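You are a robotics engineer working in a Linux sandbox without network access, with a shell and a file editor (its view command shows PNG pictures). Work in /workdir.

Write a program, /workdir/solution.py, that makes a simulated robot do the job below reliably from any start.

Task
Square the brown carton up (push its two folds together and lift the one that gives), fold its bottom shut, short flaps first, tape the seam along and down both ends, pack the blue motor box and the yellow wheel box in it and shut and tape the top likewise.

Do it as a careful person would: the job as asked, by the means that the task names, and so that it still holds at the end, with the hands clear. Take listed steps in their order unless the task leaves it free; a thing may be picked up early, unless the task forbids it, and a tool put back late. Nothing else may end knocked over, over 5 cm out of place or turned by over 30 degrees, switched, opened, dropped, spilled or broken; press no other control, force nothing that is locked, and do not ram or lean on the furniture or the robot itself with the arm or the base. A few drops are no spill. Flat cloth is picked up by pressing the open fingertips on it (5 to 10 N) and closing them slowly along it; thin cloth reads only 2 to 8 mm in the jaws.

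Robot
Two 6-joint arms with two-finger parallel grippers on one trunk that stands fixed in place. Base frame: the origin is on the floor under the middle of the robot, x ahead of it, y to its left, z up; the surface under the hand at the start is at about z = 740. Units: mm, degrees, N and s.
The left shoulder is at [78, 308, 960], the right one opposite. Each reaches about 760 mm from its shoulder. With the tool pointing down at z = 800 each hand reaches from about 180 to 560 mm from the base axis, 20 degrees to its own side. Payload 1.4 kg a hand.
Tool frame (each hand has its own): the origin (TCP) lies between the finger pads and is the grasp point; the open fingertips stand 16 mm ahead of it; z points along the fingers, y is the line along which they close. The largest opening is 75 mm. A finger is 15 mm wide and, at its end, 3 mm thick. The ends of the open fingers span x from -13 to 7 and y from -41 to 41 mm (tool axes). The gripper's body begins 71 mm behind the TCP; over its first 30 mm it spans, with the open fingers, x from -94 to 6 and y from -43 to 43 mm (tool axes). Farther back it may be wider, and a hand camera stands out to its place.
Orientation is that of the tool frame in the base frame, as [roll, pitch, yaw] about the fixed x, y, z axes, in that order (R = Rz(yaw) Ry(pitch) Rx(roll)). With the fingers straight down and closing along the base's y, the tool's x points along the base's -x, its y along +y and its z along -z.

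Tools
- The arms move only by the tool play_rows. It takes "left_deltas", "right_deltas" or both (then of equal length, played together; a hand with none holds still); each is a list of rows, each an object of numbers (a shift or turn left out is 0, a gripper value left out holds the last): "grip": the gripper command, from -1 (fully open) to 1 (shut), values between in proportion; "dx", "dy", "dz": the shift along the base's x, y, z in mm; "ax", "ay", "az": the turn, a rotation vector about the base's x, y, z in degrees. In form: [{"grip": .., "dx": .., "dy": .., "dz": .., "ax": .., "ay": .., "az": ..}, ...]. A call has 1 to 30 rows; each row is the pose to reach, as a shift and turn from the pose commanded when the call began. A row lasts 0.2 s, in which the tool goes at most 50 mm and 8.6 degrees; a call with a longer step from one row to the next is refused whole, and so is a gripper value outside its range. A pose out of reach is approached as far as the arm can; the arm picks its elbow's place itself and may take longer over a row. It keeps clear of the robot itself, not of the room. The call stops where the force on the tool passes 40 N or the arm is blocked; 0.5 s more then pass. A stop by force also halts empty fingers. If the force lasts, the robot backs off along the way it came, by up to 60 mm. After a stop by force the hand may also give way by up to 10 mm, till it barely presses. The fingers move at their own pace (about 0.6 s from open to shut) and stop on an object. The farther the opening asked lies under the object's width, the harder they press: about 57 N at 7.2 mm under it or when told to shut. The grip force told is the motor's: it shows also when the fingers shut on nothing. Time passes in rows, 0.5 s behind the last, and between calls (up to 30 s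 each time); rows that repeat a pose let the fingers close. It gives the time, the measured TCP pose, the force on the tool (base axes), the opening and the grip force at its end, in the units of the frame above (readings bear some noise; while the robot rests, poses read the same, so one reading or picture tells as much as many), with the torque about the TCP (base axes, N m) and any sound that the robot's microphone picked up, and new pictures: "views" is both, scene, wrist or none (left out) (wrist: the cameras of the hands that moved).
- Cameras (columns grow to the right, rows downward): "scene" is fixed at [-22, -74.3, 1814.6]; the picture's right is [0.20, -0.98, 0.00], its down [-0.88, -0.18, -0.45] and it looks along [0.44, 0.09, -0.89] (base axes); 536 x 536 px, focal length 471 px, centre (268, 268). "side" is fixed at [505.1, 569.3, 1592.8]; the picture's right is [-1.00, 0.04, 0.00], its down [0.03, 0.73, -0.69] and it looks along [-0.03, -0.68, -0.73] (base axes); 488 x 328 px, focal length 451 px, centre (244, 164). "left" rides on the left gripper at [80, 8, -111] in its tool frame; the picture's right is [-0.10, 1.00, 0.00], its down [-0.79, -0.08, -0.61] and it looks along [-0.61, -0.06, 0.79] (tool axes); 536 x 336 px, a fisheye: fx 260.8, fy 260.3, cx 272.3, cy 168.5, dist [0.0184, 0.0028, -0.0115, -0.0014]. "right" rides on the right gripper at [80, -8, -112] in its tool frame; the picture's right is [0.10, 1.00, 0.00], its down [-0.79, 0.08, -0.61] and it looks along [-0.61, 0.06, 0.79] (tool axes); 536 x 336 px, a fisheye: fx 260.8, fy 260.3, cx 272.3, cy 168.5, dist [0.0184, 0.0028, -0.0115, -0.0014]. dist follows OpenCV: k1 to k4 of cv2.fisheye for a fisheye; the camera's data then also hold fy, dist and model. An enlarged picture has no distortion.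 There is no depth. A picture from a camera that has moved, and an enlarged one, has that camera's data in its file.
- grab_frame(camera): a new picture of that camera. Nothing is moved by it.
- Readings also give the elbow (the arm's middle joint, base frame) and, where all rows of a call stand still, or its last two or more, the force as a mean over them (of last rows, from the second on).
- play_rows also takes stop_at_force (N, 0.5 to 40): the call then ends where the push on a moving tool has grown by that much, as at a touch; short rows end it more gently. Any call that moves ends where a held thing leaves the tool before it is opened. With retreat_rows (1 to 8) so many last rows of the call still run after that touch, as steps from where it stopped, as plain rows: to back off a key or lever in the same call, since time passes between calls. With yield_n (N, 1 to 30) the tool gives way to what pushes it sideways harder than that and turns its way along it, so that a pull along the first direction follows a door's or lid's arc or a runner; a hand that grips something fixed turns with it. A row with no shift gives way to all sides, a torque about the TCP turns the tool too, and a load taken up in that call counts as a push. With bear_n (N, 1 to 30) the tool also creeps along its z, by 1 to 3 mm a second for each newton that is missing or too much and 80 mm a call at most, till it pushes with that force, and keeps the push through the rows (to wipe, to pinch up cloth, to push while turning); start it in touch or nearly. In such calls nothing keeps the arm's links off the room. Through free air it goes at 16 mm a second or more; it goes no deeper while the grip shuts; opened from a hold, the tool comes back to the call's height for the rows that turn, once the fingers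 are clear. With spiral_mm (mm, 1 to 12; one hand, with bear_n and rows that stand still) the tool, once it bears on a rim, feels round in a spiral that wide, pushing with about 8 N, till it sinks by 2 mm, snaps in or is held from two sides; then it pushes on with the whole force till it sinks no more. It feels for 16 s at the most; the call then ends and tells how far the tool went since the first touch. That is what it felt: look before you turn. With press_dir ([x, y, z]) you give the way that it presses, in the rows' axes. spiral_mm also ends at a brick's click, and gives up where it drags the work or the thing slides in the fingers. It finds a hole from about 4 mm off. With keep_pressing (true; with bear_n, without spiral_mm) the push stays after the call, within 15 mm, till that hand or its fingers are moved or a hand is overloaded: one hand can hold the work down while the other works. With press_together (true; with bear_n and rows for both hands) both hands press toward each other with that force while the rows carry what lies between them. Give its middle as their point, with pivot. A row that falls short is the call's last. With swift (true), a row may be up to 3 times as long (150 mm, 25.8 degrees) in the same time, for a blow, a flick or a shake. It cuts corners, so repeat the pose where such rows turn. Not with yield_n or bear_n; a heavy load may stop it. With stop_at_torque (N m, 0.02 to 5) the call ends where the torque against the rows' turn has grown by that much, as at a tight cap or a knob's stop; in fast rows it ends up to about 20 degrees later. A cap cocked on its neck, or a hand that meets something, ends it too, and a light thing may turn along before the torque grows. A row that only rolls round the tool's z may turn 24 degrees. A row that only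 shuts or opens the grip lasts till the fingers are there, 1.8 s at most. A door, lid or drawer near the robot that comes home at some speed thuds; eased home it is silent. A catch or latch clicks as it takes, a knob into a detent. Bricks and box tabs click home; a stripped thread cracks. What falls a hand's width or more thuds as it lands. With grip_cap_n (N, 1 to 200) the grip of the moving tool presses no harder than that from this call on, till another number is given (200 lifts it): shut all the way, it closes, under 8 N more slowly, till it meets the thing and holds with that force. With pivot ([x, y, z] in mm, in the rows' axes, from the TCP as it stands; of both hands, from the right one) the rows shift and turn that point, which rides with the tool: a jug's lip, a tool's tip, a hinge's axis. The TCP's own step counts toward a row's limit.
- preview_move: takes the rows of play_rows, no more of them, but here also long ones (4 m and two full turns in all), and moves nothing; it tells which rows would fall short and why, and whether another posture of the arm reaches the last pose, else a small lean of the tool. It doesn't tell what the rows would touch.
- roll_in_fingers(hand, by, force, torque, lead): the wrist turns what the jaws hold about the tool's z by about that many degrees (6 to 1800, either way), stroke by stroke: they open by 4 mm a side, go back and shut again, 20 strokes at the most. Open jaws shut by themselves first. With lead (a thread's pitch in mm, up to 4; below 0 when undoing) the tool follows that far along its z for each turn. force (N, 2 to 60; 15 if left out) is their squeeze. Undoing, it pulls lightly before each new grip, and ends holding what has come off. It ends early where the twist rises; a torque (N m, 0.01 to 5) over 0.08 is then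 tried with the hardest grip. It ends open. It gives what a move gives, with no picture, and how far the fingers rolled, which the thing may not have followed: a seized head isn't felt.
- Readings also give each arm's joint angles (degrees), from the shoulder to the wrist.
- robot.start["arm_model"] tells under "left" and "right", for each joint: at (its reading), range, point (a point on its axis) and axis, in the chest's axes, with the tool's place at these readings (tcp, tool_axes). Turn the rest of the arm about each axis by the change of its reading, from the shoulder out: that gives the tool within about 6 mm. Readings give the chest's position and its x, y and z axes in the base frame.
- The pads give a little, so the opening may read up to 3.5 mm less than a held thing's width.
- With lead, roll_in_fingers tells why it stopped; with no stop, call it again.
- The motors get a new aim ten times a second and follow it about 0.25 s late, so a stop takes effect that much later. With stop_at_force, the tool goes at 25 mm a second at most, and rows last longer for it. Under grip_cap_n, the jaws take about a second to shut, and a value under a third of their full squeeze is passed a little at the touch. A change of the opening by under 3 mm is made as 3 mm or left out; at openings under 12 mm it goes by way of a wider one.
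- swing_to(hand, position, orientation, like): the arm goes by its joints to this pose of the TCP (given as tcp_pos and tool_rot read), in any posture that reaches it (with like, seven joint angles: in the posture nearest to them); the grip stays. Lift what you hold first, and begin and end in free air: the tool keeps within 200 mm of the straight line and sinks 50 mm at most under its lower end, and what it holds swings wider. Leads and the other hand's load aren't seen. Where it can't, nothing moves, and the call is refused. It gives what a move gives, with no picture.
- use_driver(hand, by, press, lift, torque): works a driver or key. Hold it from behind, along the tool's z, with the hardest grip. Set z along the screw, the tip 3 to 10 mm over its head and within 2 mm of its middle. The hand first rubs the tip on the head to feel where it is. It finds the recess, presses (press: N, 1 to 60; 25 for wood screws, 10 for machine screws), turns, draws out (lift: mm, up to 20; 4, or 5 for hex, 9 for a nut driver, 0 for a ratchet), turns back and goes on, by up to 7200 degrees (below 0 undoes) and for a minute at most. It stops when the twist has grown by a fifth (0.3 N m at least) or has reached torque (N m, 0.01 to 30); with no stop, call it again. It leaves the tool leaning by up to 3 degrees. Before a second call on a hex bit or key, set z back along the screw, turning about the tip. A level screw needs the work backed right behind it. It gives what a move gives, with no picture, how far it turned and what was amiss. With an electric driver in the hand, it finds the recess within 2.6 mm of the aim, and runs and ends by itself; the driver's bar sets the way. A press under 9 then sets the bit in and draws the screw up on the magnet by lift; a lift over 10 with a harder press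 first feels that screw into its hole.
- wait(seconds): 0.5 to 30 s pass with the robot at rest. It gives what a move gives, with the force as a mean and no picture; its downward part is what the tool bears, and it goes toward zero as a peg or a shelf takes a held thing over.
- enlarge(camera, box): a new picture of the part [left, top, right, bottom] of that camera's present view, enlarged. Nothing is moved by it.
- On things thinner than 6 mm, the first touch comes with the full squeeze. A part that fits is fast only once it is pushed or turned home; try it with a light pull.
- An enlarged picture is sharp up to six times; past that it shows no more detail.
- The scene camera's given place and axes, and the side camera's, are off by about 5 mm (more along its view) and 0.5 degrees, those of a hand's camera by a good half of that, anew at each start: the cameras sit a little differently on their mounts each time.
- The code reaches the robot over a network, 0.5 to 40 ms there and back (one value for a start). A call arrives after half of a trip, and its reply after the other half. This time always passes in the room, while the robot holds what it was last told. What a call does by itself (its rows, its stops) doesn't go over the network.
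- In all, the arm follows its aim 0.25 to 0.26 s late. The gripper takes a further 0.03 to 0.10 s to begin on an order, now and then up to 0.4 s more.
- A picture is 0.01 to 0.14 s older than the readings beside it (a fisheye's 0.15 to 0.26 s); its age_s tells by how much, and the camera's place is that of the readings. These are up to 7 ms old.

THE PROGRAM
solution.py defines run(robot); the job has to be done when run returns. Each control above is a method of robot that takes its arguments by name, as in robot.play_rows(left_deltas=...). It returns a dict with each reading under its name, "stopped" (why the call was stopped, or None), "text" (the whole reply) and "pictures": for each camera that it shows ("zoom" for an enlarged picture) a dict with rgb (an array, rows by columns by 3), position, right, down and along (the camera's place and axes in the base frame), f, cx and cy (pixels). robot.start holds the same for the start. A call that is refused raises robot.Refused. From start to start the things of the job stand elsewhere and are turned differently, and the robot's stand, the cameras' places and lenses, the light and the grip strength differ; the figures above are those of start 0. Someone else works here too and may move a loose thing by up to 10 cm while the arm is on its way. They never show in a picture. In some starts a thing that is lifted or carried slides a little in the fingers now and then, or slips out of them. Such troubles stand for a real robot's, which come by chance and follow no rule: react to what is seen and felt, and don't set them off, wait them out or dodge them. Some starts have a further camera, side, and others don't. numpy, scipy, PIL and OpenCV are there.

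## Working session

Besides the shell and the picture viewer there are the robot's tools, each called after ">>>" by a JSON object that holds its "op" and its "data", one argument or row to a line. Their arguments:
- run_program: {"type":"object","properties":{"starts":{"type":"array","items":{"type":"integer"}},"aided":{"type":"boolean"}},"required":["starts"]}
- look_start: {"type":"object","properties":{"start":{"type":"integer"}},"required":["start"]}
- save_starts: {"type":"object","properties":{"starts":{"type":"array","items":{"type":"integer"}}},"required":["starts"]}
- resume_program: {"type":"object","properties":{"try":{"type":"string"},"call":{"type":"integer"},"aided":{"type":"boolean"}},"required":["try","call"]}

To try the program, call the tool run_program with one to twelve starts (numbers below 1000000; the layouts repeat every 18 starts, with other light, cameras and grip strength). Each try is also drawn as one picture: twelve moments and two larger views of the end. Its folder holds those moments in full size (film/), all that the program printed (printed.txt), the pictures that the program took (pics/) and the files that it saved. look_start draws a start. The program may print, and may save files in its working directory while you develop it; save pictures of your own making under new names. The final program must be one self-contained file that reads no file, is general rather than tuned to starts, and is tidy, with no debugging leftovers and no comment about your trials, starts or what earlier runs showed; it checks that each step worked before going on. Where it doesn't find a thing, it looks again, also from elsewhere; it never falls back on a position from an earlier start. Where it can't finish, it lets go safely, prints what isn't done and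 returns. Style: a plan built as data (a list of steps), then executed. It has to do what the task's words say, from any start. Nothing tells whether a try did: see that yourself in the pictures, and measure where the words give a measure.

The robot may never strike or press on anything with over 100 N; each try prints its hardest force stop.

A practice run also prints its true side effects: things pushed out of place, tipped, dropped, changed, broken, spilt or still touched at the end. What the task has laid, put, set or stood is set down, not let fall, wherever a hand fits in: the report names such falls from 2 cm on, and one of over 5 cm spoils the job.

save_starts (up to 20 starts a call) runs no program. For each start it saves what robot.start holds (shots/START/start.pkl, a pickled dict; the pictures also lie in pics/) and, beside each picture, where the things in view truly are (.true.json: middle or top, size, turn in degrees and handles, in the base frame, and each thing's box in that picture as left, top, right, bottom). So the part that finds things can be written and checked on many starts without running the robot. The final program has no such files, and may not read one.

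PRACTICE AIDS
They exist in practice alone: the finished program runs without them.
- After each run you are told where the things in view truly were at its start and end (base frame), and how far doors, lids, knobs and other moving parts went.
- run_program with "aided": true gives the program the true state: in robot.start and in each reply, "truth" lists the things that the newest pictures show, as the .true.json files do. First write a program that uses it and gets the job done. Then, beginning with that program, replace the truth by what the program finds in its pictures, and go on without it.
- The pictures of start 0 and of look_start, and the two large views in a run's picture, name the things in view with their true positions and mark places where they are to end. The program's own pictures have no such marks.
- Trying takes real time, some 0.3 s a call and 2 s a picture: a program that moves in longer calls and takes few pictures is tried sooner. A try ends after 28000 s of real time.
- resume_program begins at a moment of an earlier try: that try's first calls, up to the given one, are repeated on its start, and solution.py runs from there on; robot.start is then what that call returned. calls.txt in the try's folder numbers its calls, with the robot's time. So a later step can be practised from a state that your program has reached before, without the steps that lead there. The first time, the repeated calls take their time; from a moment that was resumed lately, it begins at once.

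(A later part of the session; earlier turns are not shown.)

```bash
cd /workdir && cat src/70_job.py
```

```text
# ---------------------------------------------------------------------------------------------- job

REST = {'left': vec(-6, -4, 106, 78, 90, -6), 'right': vec(-38, 0, 104, 76, 90, -38)}


class Body:
    """Knows where the things are, and moves the arms among them."""

    def __init__(self, robot):
        self.hands = Hands(robot)
        self.eyes = Eyes(self.hands)
        self.bench = self.carton = self.gun = None
        self.boxes = {}
        self.load = {hand: () for hand in SIDE}

    def room(self, *without):
        things = [self.bench, self.gun, *self.boxes.values()]
        return TRUNK + [solid for thing in things if thing is not None and not any(thing is w for w in without)
                        for solid in thing.bulk()]

    def travel(self, goals, least=-3):
        """Brings the hands through free air to their joint angles, one after the other."""
        hands = self.hands
        goals = {hand: q for hand, q in goals.items() if np.abs(q - hands.q(hand)).max() > 0.3}
        room = self.room() + (self.carton.bulk() if self.carton else [])
        options = []
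        for order in (list(goals), list(goals)[::-1]):
            q = {hand: hands.q(hand) for hand in SIDE}
            legs = []
            for hand in order:
                other = arm_solids(OTHER[hand], q[OTHER[hand]], hands.width(OTHER[hand]))
                legs.append((hand, *route(hand, q[hand], goals[hand], room + other, hands.width(hand), self.load[hand])))
                q[hand] = goals[hand]
            options.append((min((clear for _, _, clear in legs), default=99), legs))
            if options[-1][0] > 12 or len(goals) < 2:
                break
        clear, legs = max(options, key=lambda option: option[0])
        if clear < 8: self.log('route', round(clear))  #dev
        if clear < least:
            raise Trouble('no free way for the arm')
        for hand, path, _ in legs:
            hands.follow({hand: path[2::2]}, pace=35)

    def withdraw(self, hands=SIDE):
        self.travel({hand: REST[hand] for hand in hands}, least=-60)

    def start(self, strokes, width=None):
        """Sets the jaws and goes to the first station of the strokes."""
        self.log('margins', {hand[0]: (round(s.margin), round(s.cost)) for hand, s in strokes.items()})  #dev
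        if min(stroke.margin for stroke in strokes.values()) < -3:
            raise Trouble('the hands cannot reach there')
        if width is not None:
            self.hands.jaws(strokes, width)
        self.travel({hand: stroke.q[0] for hand, stroke in strokes.items()})

    def play(self, strokes, first, last=None, pace=10, rest=0):
        self.hands.follow({hand: stroke.q[first:last] for hand, stroke in strokes.items()}, pace, rest)

    def inspect(self):
        """Looks at the carton with both arms out of the way."""
        self.withdraw()
        self.carton = self.eyes.carton(self.carton)
        return self.carton

    def approach(self, plan, width):
        """Goes to the start of the strokes that plan gives, and makes sure that the carton is still there."""
        for _ in range(3):
            strokes = plan()
            self.start(strokes, width)
            if self.eyes.unmoved(self.carton):
                return strokes
            self.inspect()
        raise Trouble('the carton does not stay where it is')


class Job(Body):
    # ---- getting ready

    def survey(self):
        self.bench, self.carton, self.boxes, self.gun = self.eyes.survey()
        self.withdraw()
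        self.gun_home = self.gun
        self.work, self.tape_yaw = work_place(TRUNK + self.bench.bulk(), self.bench)
        upright = Carton(self.work, square_yaw(self.work), 'top')
        self.packings = {name: packing_grips(TRUNK + self.bench.bulk(), upright, box, k == 0)
                         for k, (name, box) in enumerate(self.boxes.items())}
        staying = [box for name, box in self.boxes.items() if self.packable(name)]
        self.opening = opening_place(self.room(*self.boxes.values()), self.bench, self.work, self.carton, staying)
        self.log('W', self.work[:2], round(self.tape_yaw), 'O', self.opening.centre[:2], round(self.opening.yaw))  #dev

    def needed(self):
        """The patches of table that the work still takes."""
        patches = [block(self.work + UP * TABLE, yaw, 440, 185, 300) for yaw in (0, 45, 90, 135)]
        if isinstance(self.carton, Sleeve):
            parked = gun_place(self.room(self.gun, *self.boxes.values()), self.bench, self.work, self.gun)
            patches += [elbow_room(self.opening)] + [solid for pose in between(self.carton, self.opening)
                                                     + between(self.gun, parked) for solid in pose.bulk()]
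        return patches

    def packable(self, name):
        box = self.boxes[name]
        return best_packing(self.room(box), box, self.packings[name]) is not None

    def clear_boxes(self):
        """Moves the boxes, nearest first, till each is out of the way and can be packed from where it is."""
        needed = self.needed()
        for name in sorted(self.boxes, key=lambda name: radius('right', self.boxes[name].centre)):
            for hops in range(5):
                if self.packable(name) and not in_the_way(self.boxes[name], needed):
                    break
                if hops == 4:
                    raise Trouble(f'found no good place for the {name}')
                self.hop(name, needed)

    def hop(self, name, needed):
        def plan(box):
            packers = {grip.hand for grip, _ in self.packings[name]}
            return best_hop(self.room(box) + self.carton.bulk(), self.bench, box, needed, packers)

        _, grip, goal = self.take_box(name, plan)
        self.log('hop', name, tuple(grip), goal.centre[:2], round(goal.yaw))  #dev
        lay = {grip.hand: grasp_stroke(self.room(), goal, grip)}
        self.travel({grip.hand: lay[grip.hand].q[-1]})
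        self.hands.follow({grip.hand: lay[grip.hand].q[3:1:-1]}, 8, rest=1)
        self.let_go(grip.hand, WIDEST)
        self.hands.follow({grip.hand: lay[grip.hand].q[1::-1]}, 15)
        self.boxes[name] = self.eyes.box(name, goal, grip.hand)
        self.withdraw([grip.hand])

    def take_box(self, name, plan):
        """Picks a box up by the plan that is made for it; its second part is the hold."""
        chosen = None
        for _ in range(4):
            box = self.boxes[name]
            chosen = chosen or plan(box)
            if chosen is None:
                raise Trouble(f'the {name} is out of reach')
            grip = chosen[1]
            self.withdraw([OTHER[grip.hand]])
            self.start({grip.hand: grasp_stroke(self.room(box), box, grip)}, WIDEST)
            self.boxes[name] = seen = self.eyes.box(name, box, grip.hand)
            if size(seen.centre - box.centre) < 25 and abs(seen.yaw - box.yaw) < 12:
                break
            chosen = None
        else:
            raise Trouble(f'the {name} does not stay where it is')
        grasp = {grip.hand: grasp_stroke(self.room(seen), seen, grip)}
        self.play(grasp, 0, 3, rest=1)
        self.hands.jaws([grip.hand], 0, grip_cap_n=25)
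        self.play(grasp, 3)
        self.st('lifted', [grip.hand])  #dev
        if abs(self.hands.width(grip.hand) - seen.lengths[1]) > 12:
            raise Trouble(f'the {name} is not in the hand')
        del self.boxes[name]
        self.load[grip.hand] = grip.load(seen)
        return chosen

    def let_go(self, hand, width):
        self.hands.jaws([hand], width)
        self.load[hand] = ()

    # ---- from the flat carton to a standing one

    def slide(self):
        """Slides the flat carton to where both hands reach its folds."""
        hands = self.hands
        for _ in range(5):
            flat = self.inspect()
            if size(flat.centre - self.opening.centre) < 22 and abs(flat.yaw - self.opening.yaw) < 4:
                return
            strokes = self.approach(lambda: slide_strokes(self.room(), self.carton, self.opening), 0)
            self.play(strokes, 1, 2)
            last = len(next(iter(strokes.values())).q) - 2
            trims = {hand: 0 * UP for hand in strokes}
            for k in [2, *range(2, last + 1), last, last]:
                hands.follow({hand: moved(hand, s.q[k], trims[hand]) for hand, s in strokes.items()}, 8, rest=2)
                for hand, s in strokes.items():
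                    behind = (s.at[k] - hands.place(hand, s.point)) * FLAT
                    trims[hand] = trims[hand] + 0.7 * behind + 0.7 * (hands.lag(hand)[2] - 4.5) * UP
                self.st('slide', strokes)  #dev
            hands.send({hand: [hands.pose(hand)] * 2 for hand in strokes})
            self.play(strokes, -1)
            self.carton = self.opening
        raise Trouble('the flat carton does not slide')

    def square_up(self, height=10.5, force=22):
        """Pushes the two folds together, lifts the right one and carries it over till the carton stays square."""
        hands = self.hands
        hands.jaws(['left'], 0)
        hands.jaws(['right'], WIDEST)
        strokes = self.approach(lambda: {'left': anvil_stroke(self.room(), self.carton, force),
                                         'right': raise_stroke(self.room(), self.carton, force)}, None)
        anvil, lift = strokes['left'], strokes['right']
        self.play(strokes, 1, 3, pace=6, rest=2)
        self.st('table')  #dev
        along = self.carton.along
        wanted = hands.place('right', PAD_EDGE)[2] + height
        trim = 0 * UP
        for _ in range(16):
            hands.follow({'right': moved('right', lift.q[3], trim)}, 6, rest=2)
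            tip = hands.place('right', PAD_EDGE)
            if -dot(hands.lag('right'), along) > 10:
                break
            trim = trim + 5 * along + 0.8 * (wanted - tip[2]) * UP
        else:
            raise Trouble('the finger missed the fold')
        self.log('h %.1f after %d' % (tip[2] - wanted + height, _))  #dev
        trim = along * dot(tip - lift.at[4], along) + UP * (wanted - TABLE - 11)
        lift = lift._replace(q=moved('right', lift.q, trim))
        hands.follow({'left': anvil.q[3:7], 'right': lift.q[4:8]}, 6, rest=2)
        self.log('span', round(dot(hands.place('left', anvil.point) - hands.place('right', PAD_EDGE), along), 1)); self.st('push'); self.peek()  #dev
        hands.follow({'left': anvil.q[7], 'right': lift.q[8]}, 8)
        relief = 0.0
        for k, (angle, _, _) in enumerate(RAISING[1:], 9):
            spoke = mix(-along, UP, angle)
            hands.follow({'right': moved('right', lift.q[k], relief * UP)}, 8, rest=1)
            relief += max(dot(hands.lag('right'), spoke) - 4, 0)
            print('   %d:%.0f' % (angle, relief), end='')  #dev
            if angle == 102:
                self.play({'left': anvil}, 8)
        self.carton = self.carton._replace(angle=135)
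        self.st('over'); self.peek()  #dev
        hands.wait(10)
        hands.follow({'right': moved('right', lift.q[-3:], relief * UP)}, 12)
        self.carton = self.carton._replace(angle=92)
        if abs(self.inspect().angle - 92) > 15:
            raise Trouble('the carton did not stay square')

    def swing(self, pins, lifted):
        """Pinches the carton between two finger tips and carries it along the pins, the first of which it
        reaches with the tips apart."""
        strokes = self.approach(lambda: swing_strokes(self.room(), pins()), 0)
        self.play(strokes, 1, 4, pace=6, rest=2)
        self.play(strokes, 4, 6, pace=6, rest=8)
        self.st('hanging'); self.peek()  #dev
        self.play(strokes, 6, -2, pace=6, rest=2)
        self.play(strokes, -2)
        self.carton = lifted

    def stand_up(self):
        """Held off its middle, the lying carton swings round so that its bottom end is up."""
        goal = Carton(self.work, square_yaw(self.work), 'bottom')

        def pins():
            lying = self.carton
            pin = (lying.corner(1, 0) + lying.corner(-1, 1)) / 2 - 35 * lying.across
            return pin_path(pin, lying.yaw, 954, goal.at(0, 0, 171), goal.yaw, 4)

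        self.swing(pins, goal)
        self.inspect()

    def turn_over(self):
        """Held under its middle, the standing carton swings right round."""
        self.turn_to(square_yaw(self.work))
        goal = Carton(self.work, square_yaw(self.work), 'top')
        self.swing(lambda: pin_path(self.carton.at(0, -15, 96), self.carton.yaw, 900, goal.at(0, 10, 95), goal.yaw, 5), goal)
        self.inspect()

    def turn_to(self, yaw):
        for _ in range(3):
            if abs(self.carton.yaw - yaw) < 4:
                return
            self.play(self.approach(lambda: couple_strokes(self.room(), self.carton, yaw), 0), 1)
            self.carton = self.carton._replace(yaw=yaw)
            self.inspect()
        raise Trouble('the carton does not turn')

    # ---- flaps and tape

    def fold_short(self):
        strokes = self.approach(lambda: short_strokes(self.room(), self.carton), 40)
        self.play(strokes, 1, len(SHORT_FOLD), pace=8)
        self.st('short'); self.peek()  #dev
        self.hands.wait(10)
        self.play(strokes, len(SHORT_FOLD), pace=15)
        self.carton = self.carton._replace(short=75)
        self.inspect()

    def fold_long(self):
        self.turn_to(self.tape_yaw)
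        folded = len(LONG_FOLD)
        if self.carton.end == 'bottom':
            strokes = self.approach(lambda: {hand: long_stroke(self.room(), self.carton, hand) for hand in SIDE}, 0)
            self.play(strokes, 1, folded - 1, pace=8)
        else:
            self.hands.jaws(['left'], 50)
            self.hands.jaws(['right'], 0)
            strokes = self.approach(lambda: {'left': hold_stroke(self.room(), self.carton),
                                             'right': long_stroke(self.room(), self.carton, 'right', 80)}, None)
            hold = strokes['left'].q
            self.hands.follow({'left': hold[1:4]}, 8)
            self.hands.follow({'left': hold[4:], 'right': strokes['right'].q[1:folded]}, 6)
            self.st('right long'); self.peek()  #dev
            self.hands.follow({'left': hold[2::-1]}, 15)
            strokes['left'] = long_stroke(self.room(), self.carton, 'left', 60)
            self.start({'left': strokes['left']}, 0)
            self.play({'left': strokes['left']}, 1, folded - 1, pace=6)
        self.st('long'); self.peek()  #dev
        self.hands.wait(10)
        self.play(strokes, folded, pace=15)
        self.carton = self.carton._replace(short=90, long=53)
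        self.inspect()

    def look_at_gun(self, plan, width):
        """Goes to the start of the stroke that plan gives for the gun, and plans it anew for what the hand sees."""
        for _ in range(3):
            self.start({'right': plan()}, width)
            before, self.gun = self.gun, self.eyes.gun(self.gun)
            if size(self.gun.centre - before.centre) < 25 and abs(self.gun.yaw - before.yaw) < 10:
                return {'right': plan()}
        raise Trouble('the tape gun does not stay where it is')

    def drag_gun(self, goal):
        drag = self.look_at_gun(lambda: drag_stroke(self.room(self.gun), self.gun, goal), 50)
        self.play(drag, 0, 3, pace=8, rest=1)
        self.hands.jaws(['right'], 0, grip_cap_n=200)
        self.st('boss', ['right'])  #dev
        self.play(drag, 3, -1, pace=8, rest=1)
        self.hands.jaws(['right'], 50)
        self.play(drag, -1, pace=15)
        self.gun = self.eyes.gun(goal)

    def take_gun(self):
        if gun_stroke(self.room(self.gun), self.gun, False).margin < 8:
            self.drag_gun(gun_place(self.room(self.gun), self.bench, self.work, self.gun))
        self.play(self.look_at_gun(lambda: gun_stroke(self.room(self.gun), self.gun, False), 45), 0, rest=1)
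        self.hands.jaws(['right'], 0, grip_cap_n=200)
        self.gun_rest, self.gun, self.load['right'] = self.gun, None, GUN_LOAD
        self.hands.follow({'right': gun_stroke(self.room(), self.gun_rest, True).q[1::-1]}, 12)
        self.st('gun', ['right'])  #dev

    def lay_gun_down(self):
        held, free = (gun_stroke(self.room(), self.gun_rest, held).q for held in (True, False))
        self.travel({'right': held[0]}, least=-60)
        self.hands.follow({'right': [held[1], held[2], free[2]]}, 8, rest=1)
        self.let_go('right', 45)
        self.hands.follow({'right': free[1::-1]}, 15)
        self.gun = self.eyes.gun(self.gun_rest)

    def tape(self):
        """The left hand holds the long flaps down while the right one draws the gun over the seam."""
        hands = self.hands
        self.take_gun()
        shut = self.carton._replace(long=90)
        straddle, beside = ({'left': stroke} for stroke in steady_strokes(self.room(), shut))
        self.start(straddle, WIDEST)
        self.play(straddle, 1, 4, pace=8)
        self.carton = shut
        self.st('steady'); self.peek()  #dev
        tape = {'right': tape_stroke(self.room(), shut)}
        self.start(tape)
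        self.play(tape, 1, 4, pace=6, rest=2)
        self.st('far wall'); self.peek()  #dev
        self.play(tape, 4, len(TAPE_FAR), pace=6)
        self.st('lid'); self.peek()  #dev
        self.play(straddle, 4)
        hands.jaws(['left'], 0)
        self.play(beside, 0, 3)
        self.st('beside'); self.peek()  #dev
        self.play(tape, len(TAPE_FAR), -len(TAPE_CUT), pace=6)
        self.st('near wall'); self.peek()  #dev
        self.play(tape, -len(TAPE_CUT), pace=6)
        self.st('cut'); self.peek()  #dev
        self.play(beside, 3)
        self.withdraw(['left'])
        self.lay_gun_down()
        self.inspect()

    def pack(self, name):
        first = len(self.boxes) == len(BOXES)

        def plan(box):
            room = self.room(box)
            return best_packing(room + self.carton.bulk(), box, packing_grips(room, self.carton, box, first))

        width = self.boxes[name].lengths[1]
        _, grip, _, stroke = self.take_box(name, plan)
        self.log('pack', name, tuple(grip))  #dev
        pack = {grip.hand: stroke}
        self.start(pack)
        self.play(pack, 1, 6)
        self.st('down', [grip.hand])  #dev
        self.let_go(grip.hand, width + 10)
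        if first:
            self.play(pack, 6, 7)
            self.hands.jaws([grip.hand], 0)
        self.play(pack, 6 + first)
        self.inspect()

    def return_gun(self):
        self.drag_gun(self.gun_home)
        self.withdraw()


PLAN = [
    ('find the things', Job.survey),
    ('clear the work place', Job.clear_boxes),
    ('bring the flat carton within reach', Job.slide),
    ('square the carton up', Job.square_up),
    ('stand it with its bottom up', Job.stand_up),
    ('fold the short bottom flaps', Job.fold_short),
    ('fold the long bottom flaps', Job.fold_long),
    ('tape the bottom', Job.tape),
    ('turn the carton over', Job.turn_over),
    ('pack the blue motor box', Job.pack, 'blue motor box'),
    ('pack the yellow wheel box', Job.pack, 'yellow wheel box'),
    ('fold the short top flaps', Job.fold_short),
    ('fold the long top flaps', Job.fold_long),
    ('tape the top', Job.tape),
    ('put the tape gun back', Job.return_gun),
]
```

```bash
cd /workdir && cat dev/head.py dev/mk2.sh dev/dry2.py dev/dv2.py dev/dv.py dev/cam.py dev/ed.py; ls runs | tail -12
```

```text
# ===== dev =====
import json,traceback,time as _t
from PIL import Image
np.set_printoptions(precision=0,suppress=True,linewidth=170)
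def enc(x):
    if isinstance(x,tuple) and hasattr(x,'_fields'): return {'NT':type(x).__name__,'v':[enc(v) for v in x]}
    if isinstance(x,np.ndarray): return {'A':x.tolist()}
    if isinstance(x,dict): return {'D':[[k,enc(v)] for k,v in x.items()]}
    if isinstance(x,tuple): return {'T':[enc(v) for v in x]}
    if isinstance(x,list): return [enc(v) for v in x]
    if isinstance(x,np.generic): return x.item()
    if x is None or isinstance(x,(int,float,str,bool)): return x
    return None
def dec(x):
    if isinstance(x,list): return [dec(v) for v in x]
    if not isinstance(x,dict): return x
    if 'NT' in x: return globals()[x['NT']](*dec(x['v']))
    if 'A' in x: return np.array(x['A'])
    if 'D' in x: return {k:dec(v) for k,v in x['D']}
    return tuple(dec(x['T']))
class Count:
    def __init__(s,r): s.r=r; s.n=BASE; s.start=r.start; s.Refused=getattr(r,'Refused',Exception); s.T={}; s.all={}; s.tr(r.start)
    def tr(s,r):
        if r.get('pictures') and r.get('truth') is not None:
            s.T={t['name']:t for t in r['truth']}; s.all.update(s.T)
            with open('truth.jsonl','a') as f: f.write(json.dumps([s.n,list(r['pictures']),r['truth'],{h:[r.get(h+k) for k in('_tcp_pos','_tool_rot','_width')] for h in SIDE}])+'\n')
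    def __getattr__(s,k):
        f=getattr(s.r,k)
        def g(**kw):
            s.n+=1; r=f(**kw); s.tr(r); return r
        return g
def true_carton(T,prior):
    P=lambda n:vec(*T['brown carton'+n]['centre'])
    ang=[T[k]['now'] for k in('brown carton left wall','brown carton right wall') if k in T] or [180-T[k]['now'] for k in ('brown carton back wall',) if k in T]
    if not ang: return None
    ang=ang[0]; ins=T.get('brown carton inside')
    y=(T.get('brown carton') or ins or {'yaw':prior.yaw})['yaw']; yaw=prior.yaw+wrap(y-prior.yaw,180); a=heading(yaw)
    if isinstance(prior,Sleeve):
        for n,off in (('',0),(' left wall',-120+85*cos(ang)),(' back wall',170*cos(ang)),(' right wall',120+85*cos(ang))):
            if 'brown carton'+n in T: return Sleeve(P(n)*FLAT+a*off,yaw,ang)
    pairs=[(P(u)+P(v))/2 for u,v in(('',' back wall'),(' left wall',' right wall')) if 'brown carton'+u in T and 'brown carton'+v in T]
    c=pairs[0]*FLAT if pairs else vec(*ins['top'][:2],0)
    f=lambda ns:np.mean([T[k]['now'] for k in (f'brown carton {n} {prior.end} flap' for n in ns) if k in T] or [-1])
    return Carton(c,yaw,prior.end,f(('left','right')),f(('front','back')))
class TruthEyes:
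    def __init__(s,hands): s.h=hands; s.r=hands.robot
    def survey(s):
        s.r.grab_frame(camera='scene')
        p=np.array(s.r.start['right_tcp_pos']+s.r.start['left_tcp_pos']); L=min(LAYOUTS,key=lambda l:size(vec(*l[0])-p))
        return tuple(dec(L[1])[k] for k in (0,1,3,2))
    def carton(s,prior):
        s.r.grab_frame(camera='scene'); c=true_carton(s.r.T,prior)
        print(f'  [{s.r.n}] saw',tuple(np.round(v) if not isinstance(v,str) else v for v in c)[0][:2],[round(float(v)) for v in c[1:] if not isinstance(v,str)],angles(s.r.T)); return c
    def unmoved(s,prior):
        s.r.grab_frame(camera='scene'); c=true_carton(s.r.T,prior)
        ok=c is None or size(c.centre-prior.centre)<10 and abs(c.yaw-prior.yaw)<4
        if not ok: print('  MOVED',c)
        return ok
    def box(s,name,prior,hand):
        s.r.grab_frame(camera=hand); t=s.r.T.get(name)
        if not t: print('  box unseen'); return prior
        b=prior._replace(centre=vec(*t['centre'][:2],0),yaw=prior.yaw+wrap(t['yaw']-prior.yaw,180))
        if size(b.centre-prior.centre)>8 or abs(b.yaw-prior.yaw)>5 or t['tilt']: print('  box off',b.centre-prior.centre,round(b.yaw-prior.yaw),t['tilt'])
        return b
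    def gun(s,prior):
        s.r.grab_frame(camera='right'); t=s.r.T.get('red tape gun')
        if not t: print('  gun unseen'); return prior
        g=Gun(vec(*t['centre'][:2],0),prior.yaw+wrap(t['yaw']-prior.yaw))
        if size(g.centre-prior.centre)>8 or abs(g.yaw-prior.yaw)>5 or t['tilt']: print('  gun off',g.centre-prior.centre,round(g.yaw-prior.yaw),t['tilt'])
        return g
if TRUTH: Eyes=TruthEyes
def angles(T):
    g=lambda *ns:'/'.join('%d'%T[k]['now'] if k in T else '-' for k in('brown carton '+n for n in ns))
    return f"w {g('left wall','right wall')} B {g('left bottom flap','right bottom flap','front bottom flap','back bottom flap')} T {g('left top flap','right top flap','front top flap','back top flap')}"
class Dev(Job):
    def __init__(s,robot):
        s.r=Count(robot); super().__init__(s.r); s.k=0; s.S=[]; s.loud=True
        if STATE:
            d=dec(STATE); s.hands.told=d.pop('told'); s.eyes.__dict__.update(d.pop('eyes_',{})); s.__dict__.update(d)
    def keep(s,step):
        d={k:v for k,v in s.__dict__.items() if k not in('r','hands','eyes','k','S','loud')}; d['told']=s.hands.told; d['step']=step
        d['eyes_']={k:v for k,v in s.eyes.__dict__.items() if k not in('h','r','hands','robot') and enc(v) is not None}
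        s.S.append((s.r.n,enc(d))); json.dump(s.S,open('state.json','w'))
    def log(s,*a):
        if a[0]!='margins' or s.loud or min(m for m,c in a[1].values())<0: print('  ',*a)
    def st(s,tag,hs=SIDE):
        if not s.loud: return
        o=f'  [{s.r.n}] {tag}'
        for h in hs:
            p,R=s.hands.pose(h); c=s.hands.told[h]
            o+=f" |{h[0]} p{p} e{p-c[0]} F{np.array(s.hands.read[h+'_contact_force'])} w{s.hands.width(h):.0f}"
        print(o,s.hands.heard)
    def peek(s,sz=500,cams=('scene',)):
        if not s.loud or s.carton is None: return
        at=s.carton.centre+UP*840
        for cam in cams:
            c=CAMS.get(cam) or s.r.start['pictures'].get(cam)
            if not c: continue
            d=at-c['position']; z=d@c['along']; px=np.array([c['cx']+c['f']*(d@c['right'])/z,c['cy']+c['f']*(d@c['down'])/z])
            H,W=c.get('hw') or c['rgb'].shape[:2]; hs=min(sz/2*c['f']/z,H/2-1); px=np.clip(px,[hs,hs],[W-hs,H-hs])
            p=s.r.enlarge(camera=cam,box=[int(px[0]-hs),int(px[1]-hs),int(px[0]+hs),int(px[1]+hs)])['pictures']['zoom']
            s.k+=1; Image.fromarray(p['rgb']).save(f'x{s.k:02d}_{cam[:2]}.png')
        c=true_carton(s.r.T,s.carton)
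        if c is not None: print(f'     x{s.k}',c.centre[:2],round(c.yaw),angles(s.r.T),s.r.T.get('brown carton',{}).get('tilt',''))
    def steps(s,last,loud=()):
        for k in range(getattr(s,'step',0),last):
            title,f,*a=PLAN[k]; s.keep(k); s.loud=k in loud; print(f'[{s.r.n}] {k} {title}')
            try: getattr(s,f.__name__)(*a)
            except Trouble as e: print('TROUBLE',e,traceback.format_exc().split('\n')[-8:-2:2]); s.loud=True; s.st('now'); s.peek(); return
        s.keep(last); print(f'[{s.r.n}] end')
#!/bin/bash
# mk2.sh EXP [RUN CALL]: solution.py = src/*.py + dev/head.py + dev/EXP.py ; env TRUTH=0 for real eyes
cd /workdir
python3 - <<Q > /tmp/cams.py
import pickle,json,glob,os
state=None; call=int('0$3'); cams={}
if '$2':
    d=glob.glob('runs/$2_*')[0]; i=int(d.split('start')[1])
    state=[e for e in json.load(open(d+'/state.json')) if e[0]==call][-1][1]
    for c in ('scene','side'):
        for f in sorted(glob.glob(d+f'/pics/*{c}.json'))[:1]+glob.glob(f'shots/{i}/pics/*{c}.json')[:1]:
            cams.setdefault(c,json.load(open(f)))
print('CAMS={')
for c,p in cams.items():
    print(repr(c),':dict(',','.join(f"{k}=np.array({p[k]})" for k in ('position','right','down','along')),f",f={p['f']},cx={p['cx']},cy={p['cy']},hw={(int(2*p['cy']),int(2*p['cx']))}),")
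print('}')
print('BASE=',call); print('STATE=',state); print('TRUTH=${TRUTH:-1}'); print('LAYOUTS=',json.load(open('dev/layouts.json')))
Q
cat src/*.py /tmp/cams.py dev/head.py > solution.py
if [ -f dev/$1.py ]; then cat dev/$1.py >> solution.py; else echo "def run(robot): Dev(robot).steps($1)" >> solution.py; fi
import sys,pickle,os,time
src=open('/workdir/solution.py').read(); os.chdir('/tmp'); exec(src)
class Mock:
    def __init__(s,i):
        s.start=pickle.load(open(f'/workdir/shots/{i}/start.pkl','rb')); s.st={k:v for k,v in s.start.items() if k!='pictures'}
        if STATE:
            for h,c in dec(STATE)['told'].items(): s.st[h+'_tcp_pos']=c[0]; s.st[h+'_tool_rot']=Rotation.from_matrix(np.array(c[1])).as_euler('xyz',degrees=True)
            s.start=dict(s.st)
    def play_rows(s,**kw):
        for h in SIDE:
            if h+'_deltas' in kw:
                r=kw[h+'_deltas'][-1]
                s.st[h+'_tcp_pos']=np.array(s.st[h+'_tcp_pos'])+[r[k] for k in('dx','dy','dz')]
                s.st[h+'_tool_rot']=Rotation.from_matrix(turn([r[k] for k in('ax','ay','az')])@Rotation.from_euler('xyz',s.st[h+'_tool_rot'],degrees=True).as_matrix()).as_euler('xyz',degrees=True)
                if 'grip' in r: s.st[h+'_width']={25:50,200:23}.get(kw.get('grip_cap_n'),37.5*(1-r['grip']))
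        return {**s.st,'stopped':None,'text':'heard: snap rip'}
    def wait(s,**kw): return {**s.st,'stopped':None,'text':''}
    def grab_frame(s,camera): return s.st
class Eyes(TruthEyes):
    def carton(s,p): return p
    def unmoved(s,p): return True
    def box(s,n,p,h): return p
    def gun(s,p): return p
Dev.peek=Dev.st=lambda *a,**k:None
for i in eval(sys.argv[1] if len(sys.argv)>1 else '[9]'):
    print('=== start',i); t=time.time(); run(Mock(i)); print('dry ok %.0f s'%(time.time()-t))
import sys,pickle,json,glob,os,time
for _f in sorted(glob.glob('/workdir/src/*.py')): exec(compile(open(_f).read(),_f,'exec'))
from PIL import Image
_s=open('/workdir/dev/dv.py').read(); exec(_s[_s.index('from PIL'):])
if 'project' not in globals(): exec(open('/workdir/dev/cam.py').read())
def layout(i):
    T=truth(i); ins=T['brown carton inside']; yaw=ins['yaw']%180
    for n,off in (('brown carton',0),('brown carton left wall',-35),('brown carton back wall',170),('brown carton right wall',205)):
        if n in T: c=vec(*T[n]['centre'][:2],0)+heading(yaw)*off; break
    B={0:(669,-372,-132),1:(668,-528,-132),2:(543,-440,-136),3:(679,-20,-90),4:(595,-90,-88),5:(586,-445,-135),6:(657,-480,-135),7:(779,0,-90),8:(551,-480,-135),9:(729,0,-90),10:(480,-409,-135),11:(498,-383,-135),12:(480,-409,-135),13:(697,55,-90),14:(445,-445,-135),15:(621,-409,-135),16:(657,-445,-135),17:(705,20,-90)}[i%18]
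    inward=heading(B[2]+90); bench=Bench(vec(B[0],B[1],0)-46*inward,inward)
    g=T.get('red tape gun',{'centre':[225,-590],'yaw':-32}); gun=Gun(vec(*g['centre'][:2],0),g['yaw'])
    boxes={k:Box(vec(*T[k]['centre'][:2],0),T[k]['yaw'],BOXES[k]) for k in BOXES}
    return bench,Sleeve(c,yaw,2),gun,boxes
import sys,pickle,json,glob,os
exec(open('/workdir/dev/kin.py').read()); exec(open('/workdir/dev/cam.py').read())
from PIL import Image
np.set_printoptions(precision=1,suppress=True,linewidth=170)
def start(i): return pickle.load(open(f'/workdir/shots/{i}/start.pkl','rb'))
def truth(i):
    T={}
    for j in (i,i%18,i%18+18):
        for f in glob.glob(f'/workdir/shots/{j}/pics/*.true.json'):
            for t in json.load(open(f))['things']: T.setdefault(t['name'],t)
    return T
def loadpic(path):
    p=json.load(open(path[:-4]+'.json'))
    for k in ('position','right','down','along','dist'):
        if k in p: p[k]=np.array(p[k])
    p['rgb']=np.array(Image.open(path).convert('RGB')); return p
def grid(ims,n,size=None):
    if size: ims=[cv2.resize(i,size,interpolation=cv2.INTER_AREA) for i in ims]
    h=max(i.shape[0] for i in ims); w=max(i.shape[1] for i in ims)
    ims=[np.pad(i,((0,h-i.shape[0]),(0,w-i.shape[1]),(0,0))) for i in ims]
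    while len(ims)%n: ims.append(ims[0]*0)
    return np.vstack([np.hstack(ims[r:r+n]) for r in range(0,len(ims),n)])
def save(im,name='a'): Image.fromarray(im).save(f'/workdir/v/{name}.png')
def label(im,t): cv2.putText(im,str(t),(5,18),0,0.6,(255,255,0),2); return im
def topview(p,z,x0=-200,x1=1000,y0=-800,y1=800,s=3.0):
    X,Y=np.meshgrid(np.arange(x1,x0,-s),np.arange(y1,y0,-s),indexing='ij')
    im=sample(p,np.stack([X,Y,X*0+z],-1)).copy()
    for x in range(int(np.ceil(x0/100))*100,x1+1,100):
        for y in range(int(np.ceil(y0/100))*100,y1+1,100):
            cv2.circle(im,(int((y1-y)/s),int((x1-x)/s)),2 if (x==0 or y==0) else 1,(255,0,0) if (x==0 or y==0) else (0,255,255),-1)
    return im
def lastrun(k=1): return sorted(glob.glob('/workdir/runs/*'),key=lambda d:int(os.path.basename(d).split('_')[0]))[-k]
def lastzoom(k=-1,run=None): return loadpic(sorted(glob.glob((run or lastrun())+'/pics/*zoom.png'))[k])
def plane(p,o,ex,ey,xr,yr,s=4,step=10):
    X,Y=np.meshgrid(np.arange(*xr,1/s),np.arange(yr[1],yr[0],-1/s))
    im=sample(p,o+X[...,None]*ex+Y[...,None]*ey).copy(); im=np.clip(im*1.4,0,255).astype(np.uint8)
    for x in range(int(np.ceil(xr[0]/step))*step,xr[1],step):
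        for y in range(int(np.ceil(yr[0]/step))*step,yr[1],step):
            cv2.circle(im,(int((x-xr[0])*s),int((yr[1]-y)*s)),2 if (x==0 or y==0) else 1,(255,0,0) if (x==0 or y==0) else (0,255,255),-1)
    return im
import cv2


def project(pic, pts):
    """Pixels of base-frame points in a picture, and their depth."""
    d = np.asarray(pts, float) - pic['position']
    x, y, z = d @ pic['right'], d @ pic['down'], d @ pic['along']
    if pic.get('model') == 'fisheye':
        r = np.hypot(x, y) + 1e-9
        a = np.arctan2(r, z)
        k = pic['dist']
        a = a * (1 + k[0] * a ** 2 + k[1] * a ** 4 + k[2] * a ** 6 + k[3] * a ** 8)
        x, y = x * a / r, y * a / r
    else:
        x, y = x / np.maximum(z, 1e-3), y / np.maximum(z, 1e-3)
    return np.stack([pic['cx'] + pic['f'] * x - 0.5, pic['cy'] + pic.get('fy', pic['f']) * y - 0.5], -1), z


def rays(pic, px):
    px = np.asarray(px, float)
    x = (px[..., 0] + 0.5 - pic['cx']) / pic['f']
    y = (px[..., 1] + 0.5 - pic['cy']) / pic.get('fy', pic['f'])
    z = np.ones_like(x)
    if pic.get('model') == 'fisheye':
        r = np.hypot(x, y) + 1e-9
        a, k = r.copy(), pic['dist']
        for _ in range(8):
            a = r / (1 + k[0] * a ** 2 + k[1] * a ** 4 + k[2] * a ** 6 + k[3] * a ** 8)
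        x, y, z = x / r * np.sin(a), y / r * np.sin(a), np.cos(a)
    d = x[..., None] * pic['right'] + y[..., None] * pic['down'] + z[..., None] * pic['along']
    return d / np.linalg.norm(d, axis=-1, keepdims=True)


def on_level(pic, px, z):
    d = rays(pic, px)
    return pic['position'] + d * ((z - pic['position'][2]) / d[..., 2])[..., None]


def sample(pic, pts, image=None):
    px, depth = project(pic, pts)
    px[depth <= 0] = -9
    px = px.astype(np.float32)
    return cv2.remap(pic['rgb'] if image is None else image, px[..., 0], px[..., 1], cv2.INTER_LINEAR)
def sub(p,*pairs):
    p='/workdir/'+p; s=open(p).read()
    for a,b in zip(pairs[::2],pairs[1::2]):
        assert s.count(a)==1,(p,a,s.count(a)); s=s.replace(a,b)
    open(p,'w').write(s)
def cut(p,a,b,new):
    p='/workdir/'+p; s=open(p).read(); assert s.count(a)==1,(a,s.count(a)); i=s.index(a); j=s.index(b,i+1) if b else len(s); open(p,'w').write(s[:i]+new+s[j:])
050_start9
051_start9
052_start9
053_start9
054_start9
055_start9
056_start9
057_start9
058_start0
058_start1
058_start14
058_start4
```

```bash
cd /workdir && ls runs/058_start4 runs/058_start4/film runs/058_start4/pics; cat runs/058_start4/printed.txt; tail -30 runs/058_start4/calls.txt
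```

```text
runs/058_start4:
calls.txt
film
film.png
pics
printed.txt
solution.py
state.json
truth.jsonl
x01_sc.png

runs/058_start4/film:
00_0s.png
01_18s.png
02_44s.png
03_66s.png
04_86s.png
05_108s.png
06_122s.png
07_149s.png
08_169s.png
09_210s.png
10_241s.png
11_271s.png

runs/058_start4/pics:
000_left.json
000_left.png
000_right.json
000_right.png
000_scene.json
000_scene.png
000_side.json
000_side.png
001_scene.json
001_scene.png
008_left.json
008_left.png
019_left.json
019_left.png
024_left.json
024_left.png
035_left.json
035_left.png
041_right.json
041_right.png
052_right.json
052_right.png
054_scene.json
054_scene.png
060_scene.json
060_scene.png
076_scene.json
076_scene.png
082_scene.json
082_scene.png
114_scene.json
114_scene.png
119_scene.json
119_scene.png
128_scene.json
128_scene.png
132_scene.json
132_scene.png
135_zoom.json
135_zoom.png
[0] 0 find the things
   W [435. -40.] 120 O [375.  50.] 93
[3] 1 clear the work place
   hop yellow wheel box ('left', 180, 0, 0, 0, 0) [300. 325.] 6
   hop blue motor box ('left', 180, -9, 0, 0, 0) [475.  25.] -4
  box off [-6. -6.  0.] -1 0
   hop blue motor box ('right', 180, -18, 0, 0, 0) [ 400. -600.] -41
[39] 2 bring the flat carton within reach
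  [40] saw [260.   2.] [113, 2] w 2/- B 0/-/0/0 T 0/-/0/-
  [57] saw [360.  47.] [93, 2] w 2/- B 0/-/0/0 T 0/-/0/-
[57] 3 square the carton up
   h 9.8 after 9
   span 385.2
   48:1   64:1   78:2   90:8   102:9   113:9   124:9   134:9  [89] saw [355.  49.] [90, 94] w 93/93 B 0/0/0/0 T 1/-/0/-1
[89] 4 stand it with its bottom up
  [101] saw [354.  54.] [90, 0, 1] w 93/93 B 0/0/0/0 T 0/-/1/-1
[101] 5 fold the short bottom flaps
TROUBLE stopped in row 6 (left hand): the force on the tool passed its limit at 48 N (the readings are from after the stop); the commanded pose is now the measured one ['    ~~~~~~~~~~~~~~~~~^^^^^^^^^^^^^^^^^^^^^^^^^^^^^^^^^^^^^^^^^^^^^^^^^^^^^^^^^^^^^^^^^^^^^^^^^^^^^^', '    self.send({hand: poses[1:] + poses[-1:] * rest for hand, poses in rows.items()})', '  File "solution.py", line 348, in send']
  [107] now |l p[334. 128. 934.] e[0. 0. 0.] F[ 2.  1. 15.] w40 |r p[334.   5. 936.] e[0. 0. 0.] F[3. 2. 7.] w40 
     x1 [354.  60.] 90 w 97/97 B 0/0/0/0 T 0/0/1/-1 0
79 178.2 s play_rows
80 179.9 s play_rows
81 182.9 s play_rows
82 184.6 s play_rows
83 186.4 s play_rows
84 187.9 s play_rows
85 198.4 s wait
86 202.5 s play_rows
87 206.1 s play_rows
88 210.0 s play_rows
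89 210.0 s grab_frame
90 214.7 s play_rows
91 219.4 s play_rows
92 224.0 s play_rows
93 224.0 s grab_frame
94 227.9 s play_rows
95 234.5 s play_rows
96 241.1 s play_rows
97 243.5 s play_rows
98 245.7 s play_rows
99 249.3 s play_rows
100 252.8 s play_rows
101 252.9 s grab_frame
102 255.1 s play_rows
103 258.6 s play_rows
104 262.1 s play_rows
105 262.2 s grab_frame
106 268.7 s play_rows
107 270.5 s play_rows
108 270.5 s enlarge
```

View /workdir/runs/058_start4/film.png

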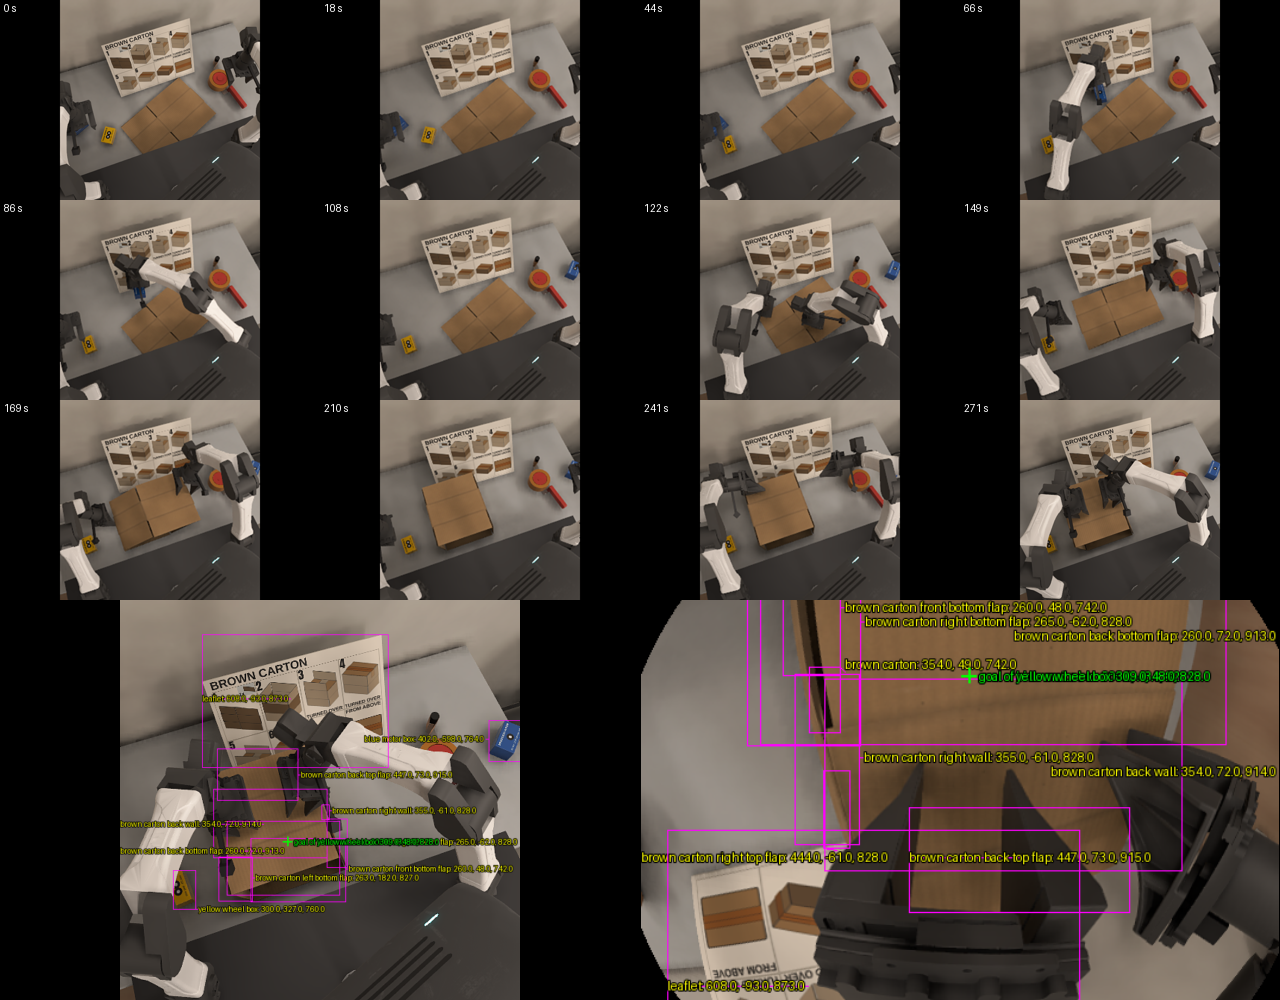

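```bash
cd /workdir && for d in runs/058_*; do echo $d; stat -c '%y %n' $d/solution.py $d/printed.txt $d/film.png $d/state.json $d/truth.jsonl| cut -c12-19,36-; tail -1 $d/calls.txt; done; cat runs/058_start14/printed.txt; cat runs/058_start0/printed.txt; nproc; free -g
```

```text
runs/058_start0
19:04:44 runs/058_start0/solution.py
19:29:48 runs/058_start0/printed.txt
00:00:00 runs/058_start0/film.png
19:29:48 runs/058_start0/state.json
19:29:43 runs/058_start0/truth.jsonl
297 894.5 s play_rows
runs/058_start1
19:04:44 runs/058_start1/solution.py
19:06:23 runs/058_start1/printed.txt
00:00:00 runs/058_start1/film.png
19:05:05 runs/058_start1/state.json
19:06:23 runs/058_start1/truth.jsonl
17 48.1 s enlarge
runs/058_start14
19:04:39 runs/058_start14/solution.py
19:09:28 runs/058_start14/printed.txt
00:00:00 runs/058_start14/film.png
19:08:31 runs/058_start14/state.json
19:09:28 runs/058_start14/truth.jsonl
55 149.8 s enlarge
runs/058_start4
19:04:42 runs/058_start4/solution.py
19:12:07 runs/058_start4/printed.txt
00:00:00 runs/058_start4/film.png
19:11:44 runs/058_start4/state.json
19:12:07 runs/058_start4/truth.jsonl
108 270.5 s enlarge
[0] 0 find the things
   W [450. -10.] 139 O [480.  50.] 89
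[3] 1 clear the work place
   hop blue motor box ('right', 180, -9, 0, 0, 0) [ 225. -675.] -66
  box off [ 5. 12.  0.] 2 0
   hop yellow wheel box ('left', 0, -27, 0, 0, 0) [425.  50.] 146
   hop yellow wheel box ('right', 180, 9, 0, 0, 0) [  25. -700.] -95
  box off [12.  7.  0.] 2 0
[41] 2 bring the flat carton within reach
  [42] saw [ 293. -173.] [45, 2] w 2/- B 0/-/0/0 T 0/0/0/0
TROUBLE stopped in row 12 (right hand): the force on the tool passed its limit at 44 N (the readings are from after the stop); the commanded pose is now the measured one ['    ~~~~~~~~~~~~^^^^^^^^^^^^^^^^^^^^^^^^^^^^^^^^^^^^^^^^^^^^^^^^^^^^^^^^^^^^^^^^^^^^^^^^^^^^^^^^^^^^', '    self.send({hand: poses[1:] + poses[-1:] * rest for hand, poses in rows.items()})', '  File "solution.py", line 348, in send']
  [54] now |l p[383. 136. 762.] e[0. 0. 0.] F[ 1. -1.  2.] w0 |r p[558. -94. 798.] e[0. 0. 0.] F[-10.  -4.  11.] w0 
     x1 [450.  14.] 71 w 2/- B 0/-/0/0 T 0/0/0/0 0
[0] 0 find the things
   W [495. -85.] 135 O [ 465. -100.] 75
[3] 1 clear the work place
   hop yellow wheel box ('right', 0, -45, 0, 0, 0) [ 425. -575.] 113
   hop blue motor box ('left', 180, -54, 0, 0, -14) [550.  75.] -25
   hop blue motor box ('right', 180, -54, 0, 0, -14) [ 250. -700.] -35
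  box off [8. 2. 0.] 2 0
[40] 2 bring the flat carton within reach
  [41] saw [ 511. -171.] [44, 2] w -/- B -/-/-/0 T -/-/-/0
  [58] saw [ 471. -100.] [72, 2] w -/- B -/-/-/0 T -/-/-/0
[58] 3 square the carton up
   h 9.6 after 10
   span 379.8
   48:0   64:0   78:0   90:8   102:8   113:9   124:9   134:9  [91] saw [ 471. -101.] [71, 94] w 93/93 B 0/0/-/0 T -/0/-/-
[91] 4 stand it with its bottom up
  [102] saw [488. -82.] [80, 0, 0] w 89/89 B 0/0/0/- T 0/0/-/-
[102] 5 fold the short bottom flaps
  [113] saw [488. -81.] [81, 92, 0] w 89/89 B 89/94/0/- T 0/-/-/-
[113] 6 fold the long bottom flaps
  [121] saw [491. -82.] [134, 90, 0] w 91/- B 89/-/0/0 T 0/-/1/-
  [131] saw [491. -82.] [134, 90, 53] w 91/- B 89/-/53/- T 0/-/1/-
[131] 7 tape the bottom
  gun off [-8.  0.  0.] -6 0
  [172] saw [493. -80.] [134, 92, 90] w 91/- B 91/-/90/- T 0/-/2/-
[172] 8 turn the carton over
  [180] saw [515. -81.] [80, 93, -1] w 91/91 B 91/93/-/- T 0/-/-/-
  [191] saw [488. -84.] [84, 0, 1] w 91/91 B -/-/-/- T 0/0/-/1
[191] 9 pack the blue motor box
   pack blue motor box ('right', 180, -8, 0, 0, 0)
  [206] saw [488. -84.] [84, 0, 1] w 91/91 B -/-/-/- T 0/0/-/1
[206] 10 pack the yellow wheel box
   pack yellow wheel box ('right', 0, -8, 0, 0, 0)
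  [218] saw [488. -84.] [84, 0, 1] w 91/91 B -/-/-/- T 0/0/-/1
[218] 11 fold the short top flaps
  [229] saw [488. -84.] [85, 82, 1] w 91/91 B -/-/-/- T 70/93/-/1
[229] 12 fold the long top flaps
  [237] saw [490. -84.] [135, 70, 1] w 91/- B -/-/-/- T 70/-/-/1
  [255] saw [491. -84.] [135, 89, 53] w 91/- B -/-/-/- T 88/-/-/53
[255] 13 tape the top
  [287] saw [491. -84.] [135, 90, 90] w 91/- B -/-/-/- T 90/-/-/90
[287] 14 put the tape gun back
[297] end
2
               total        used        free      shared  buff/cache   available
Mem:               3           0           3           0           0           3
Swap:              0           0           0
```

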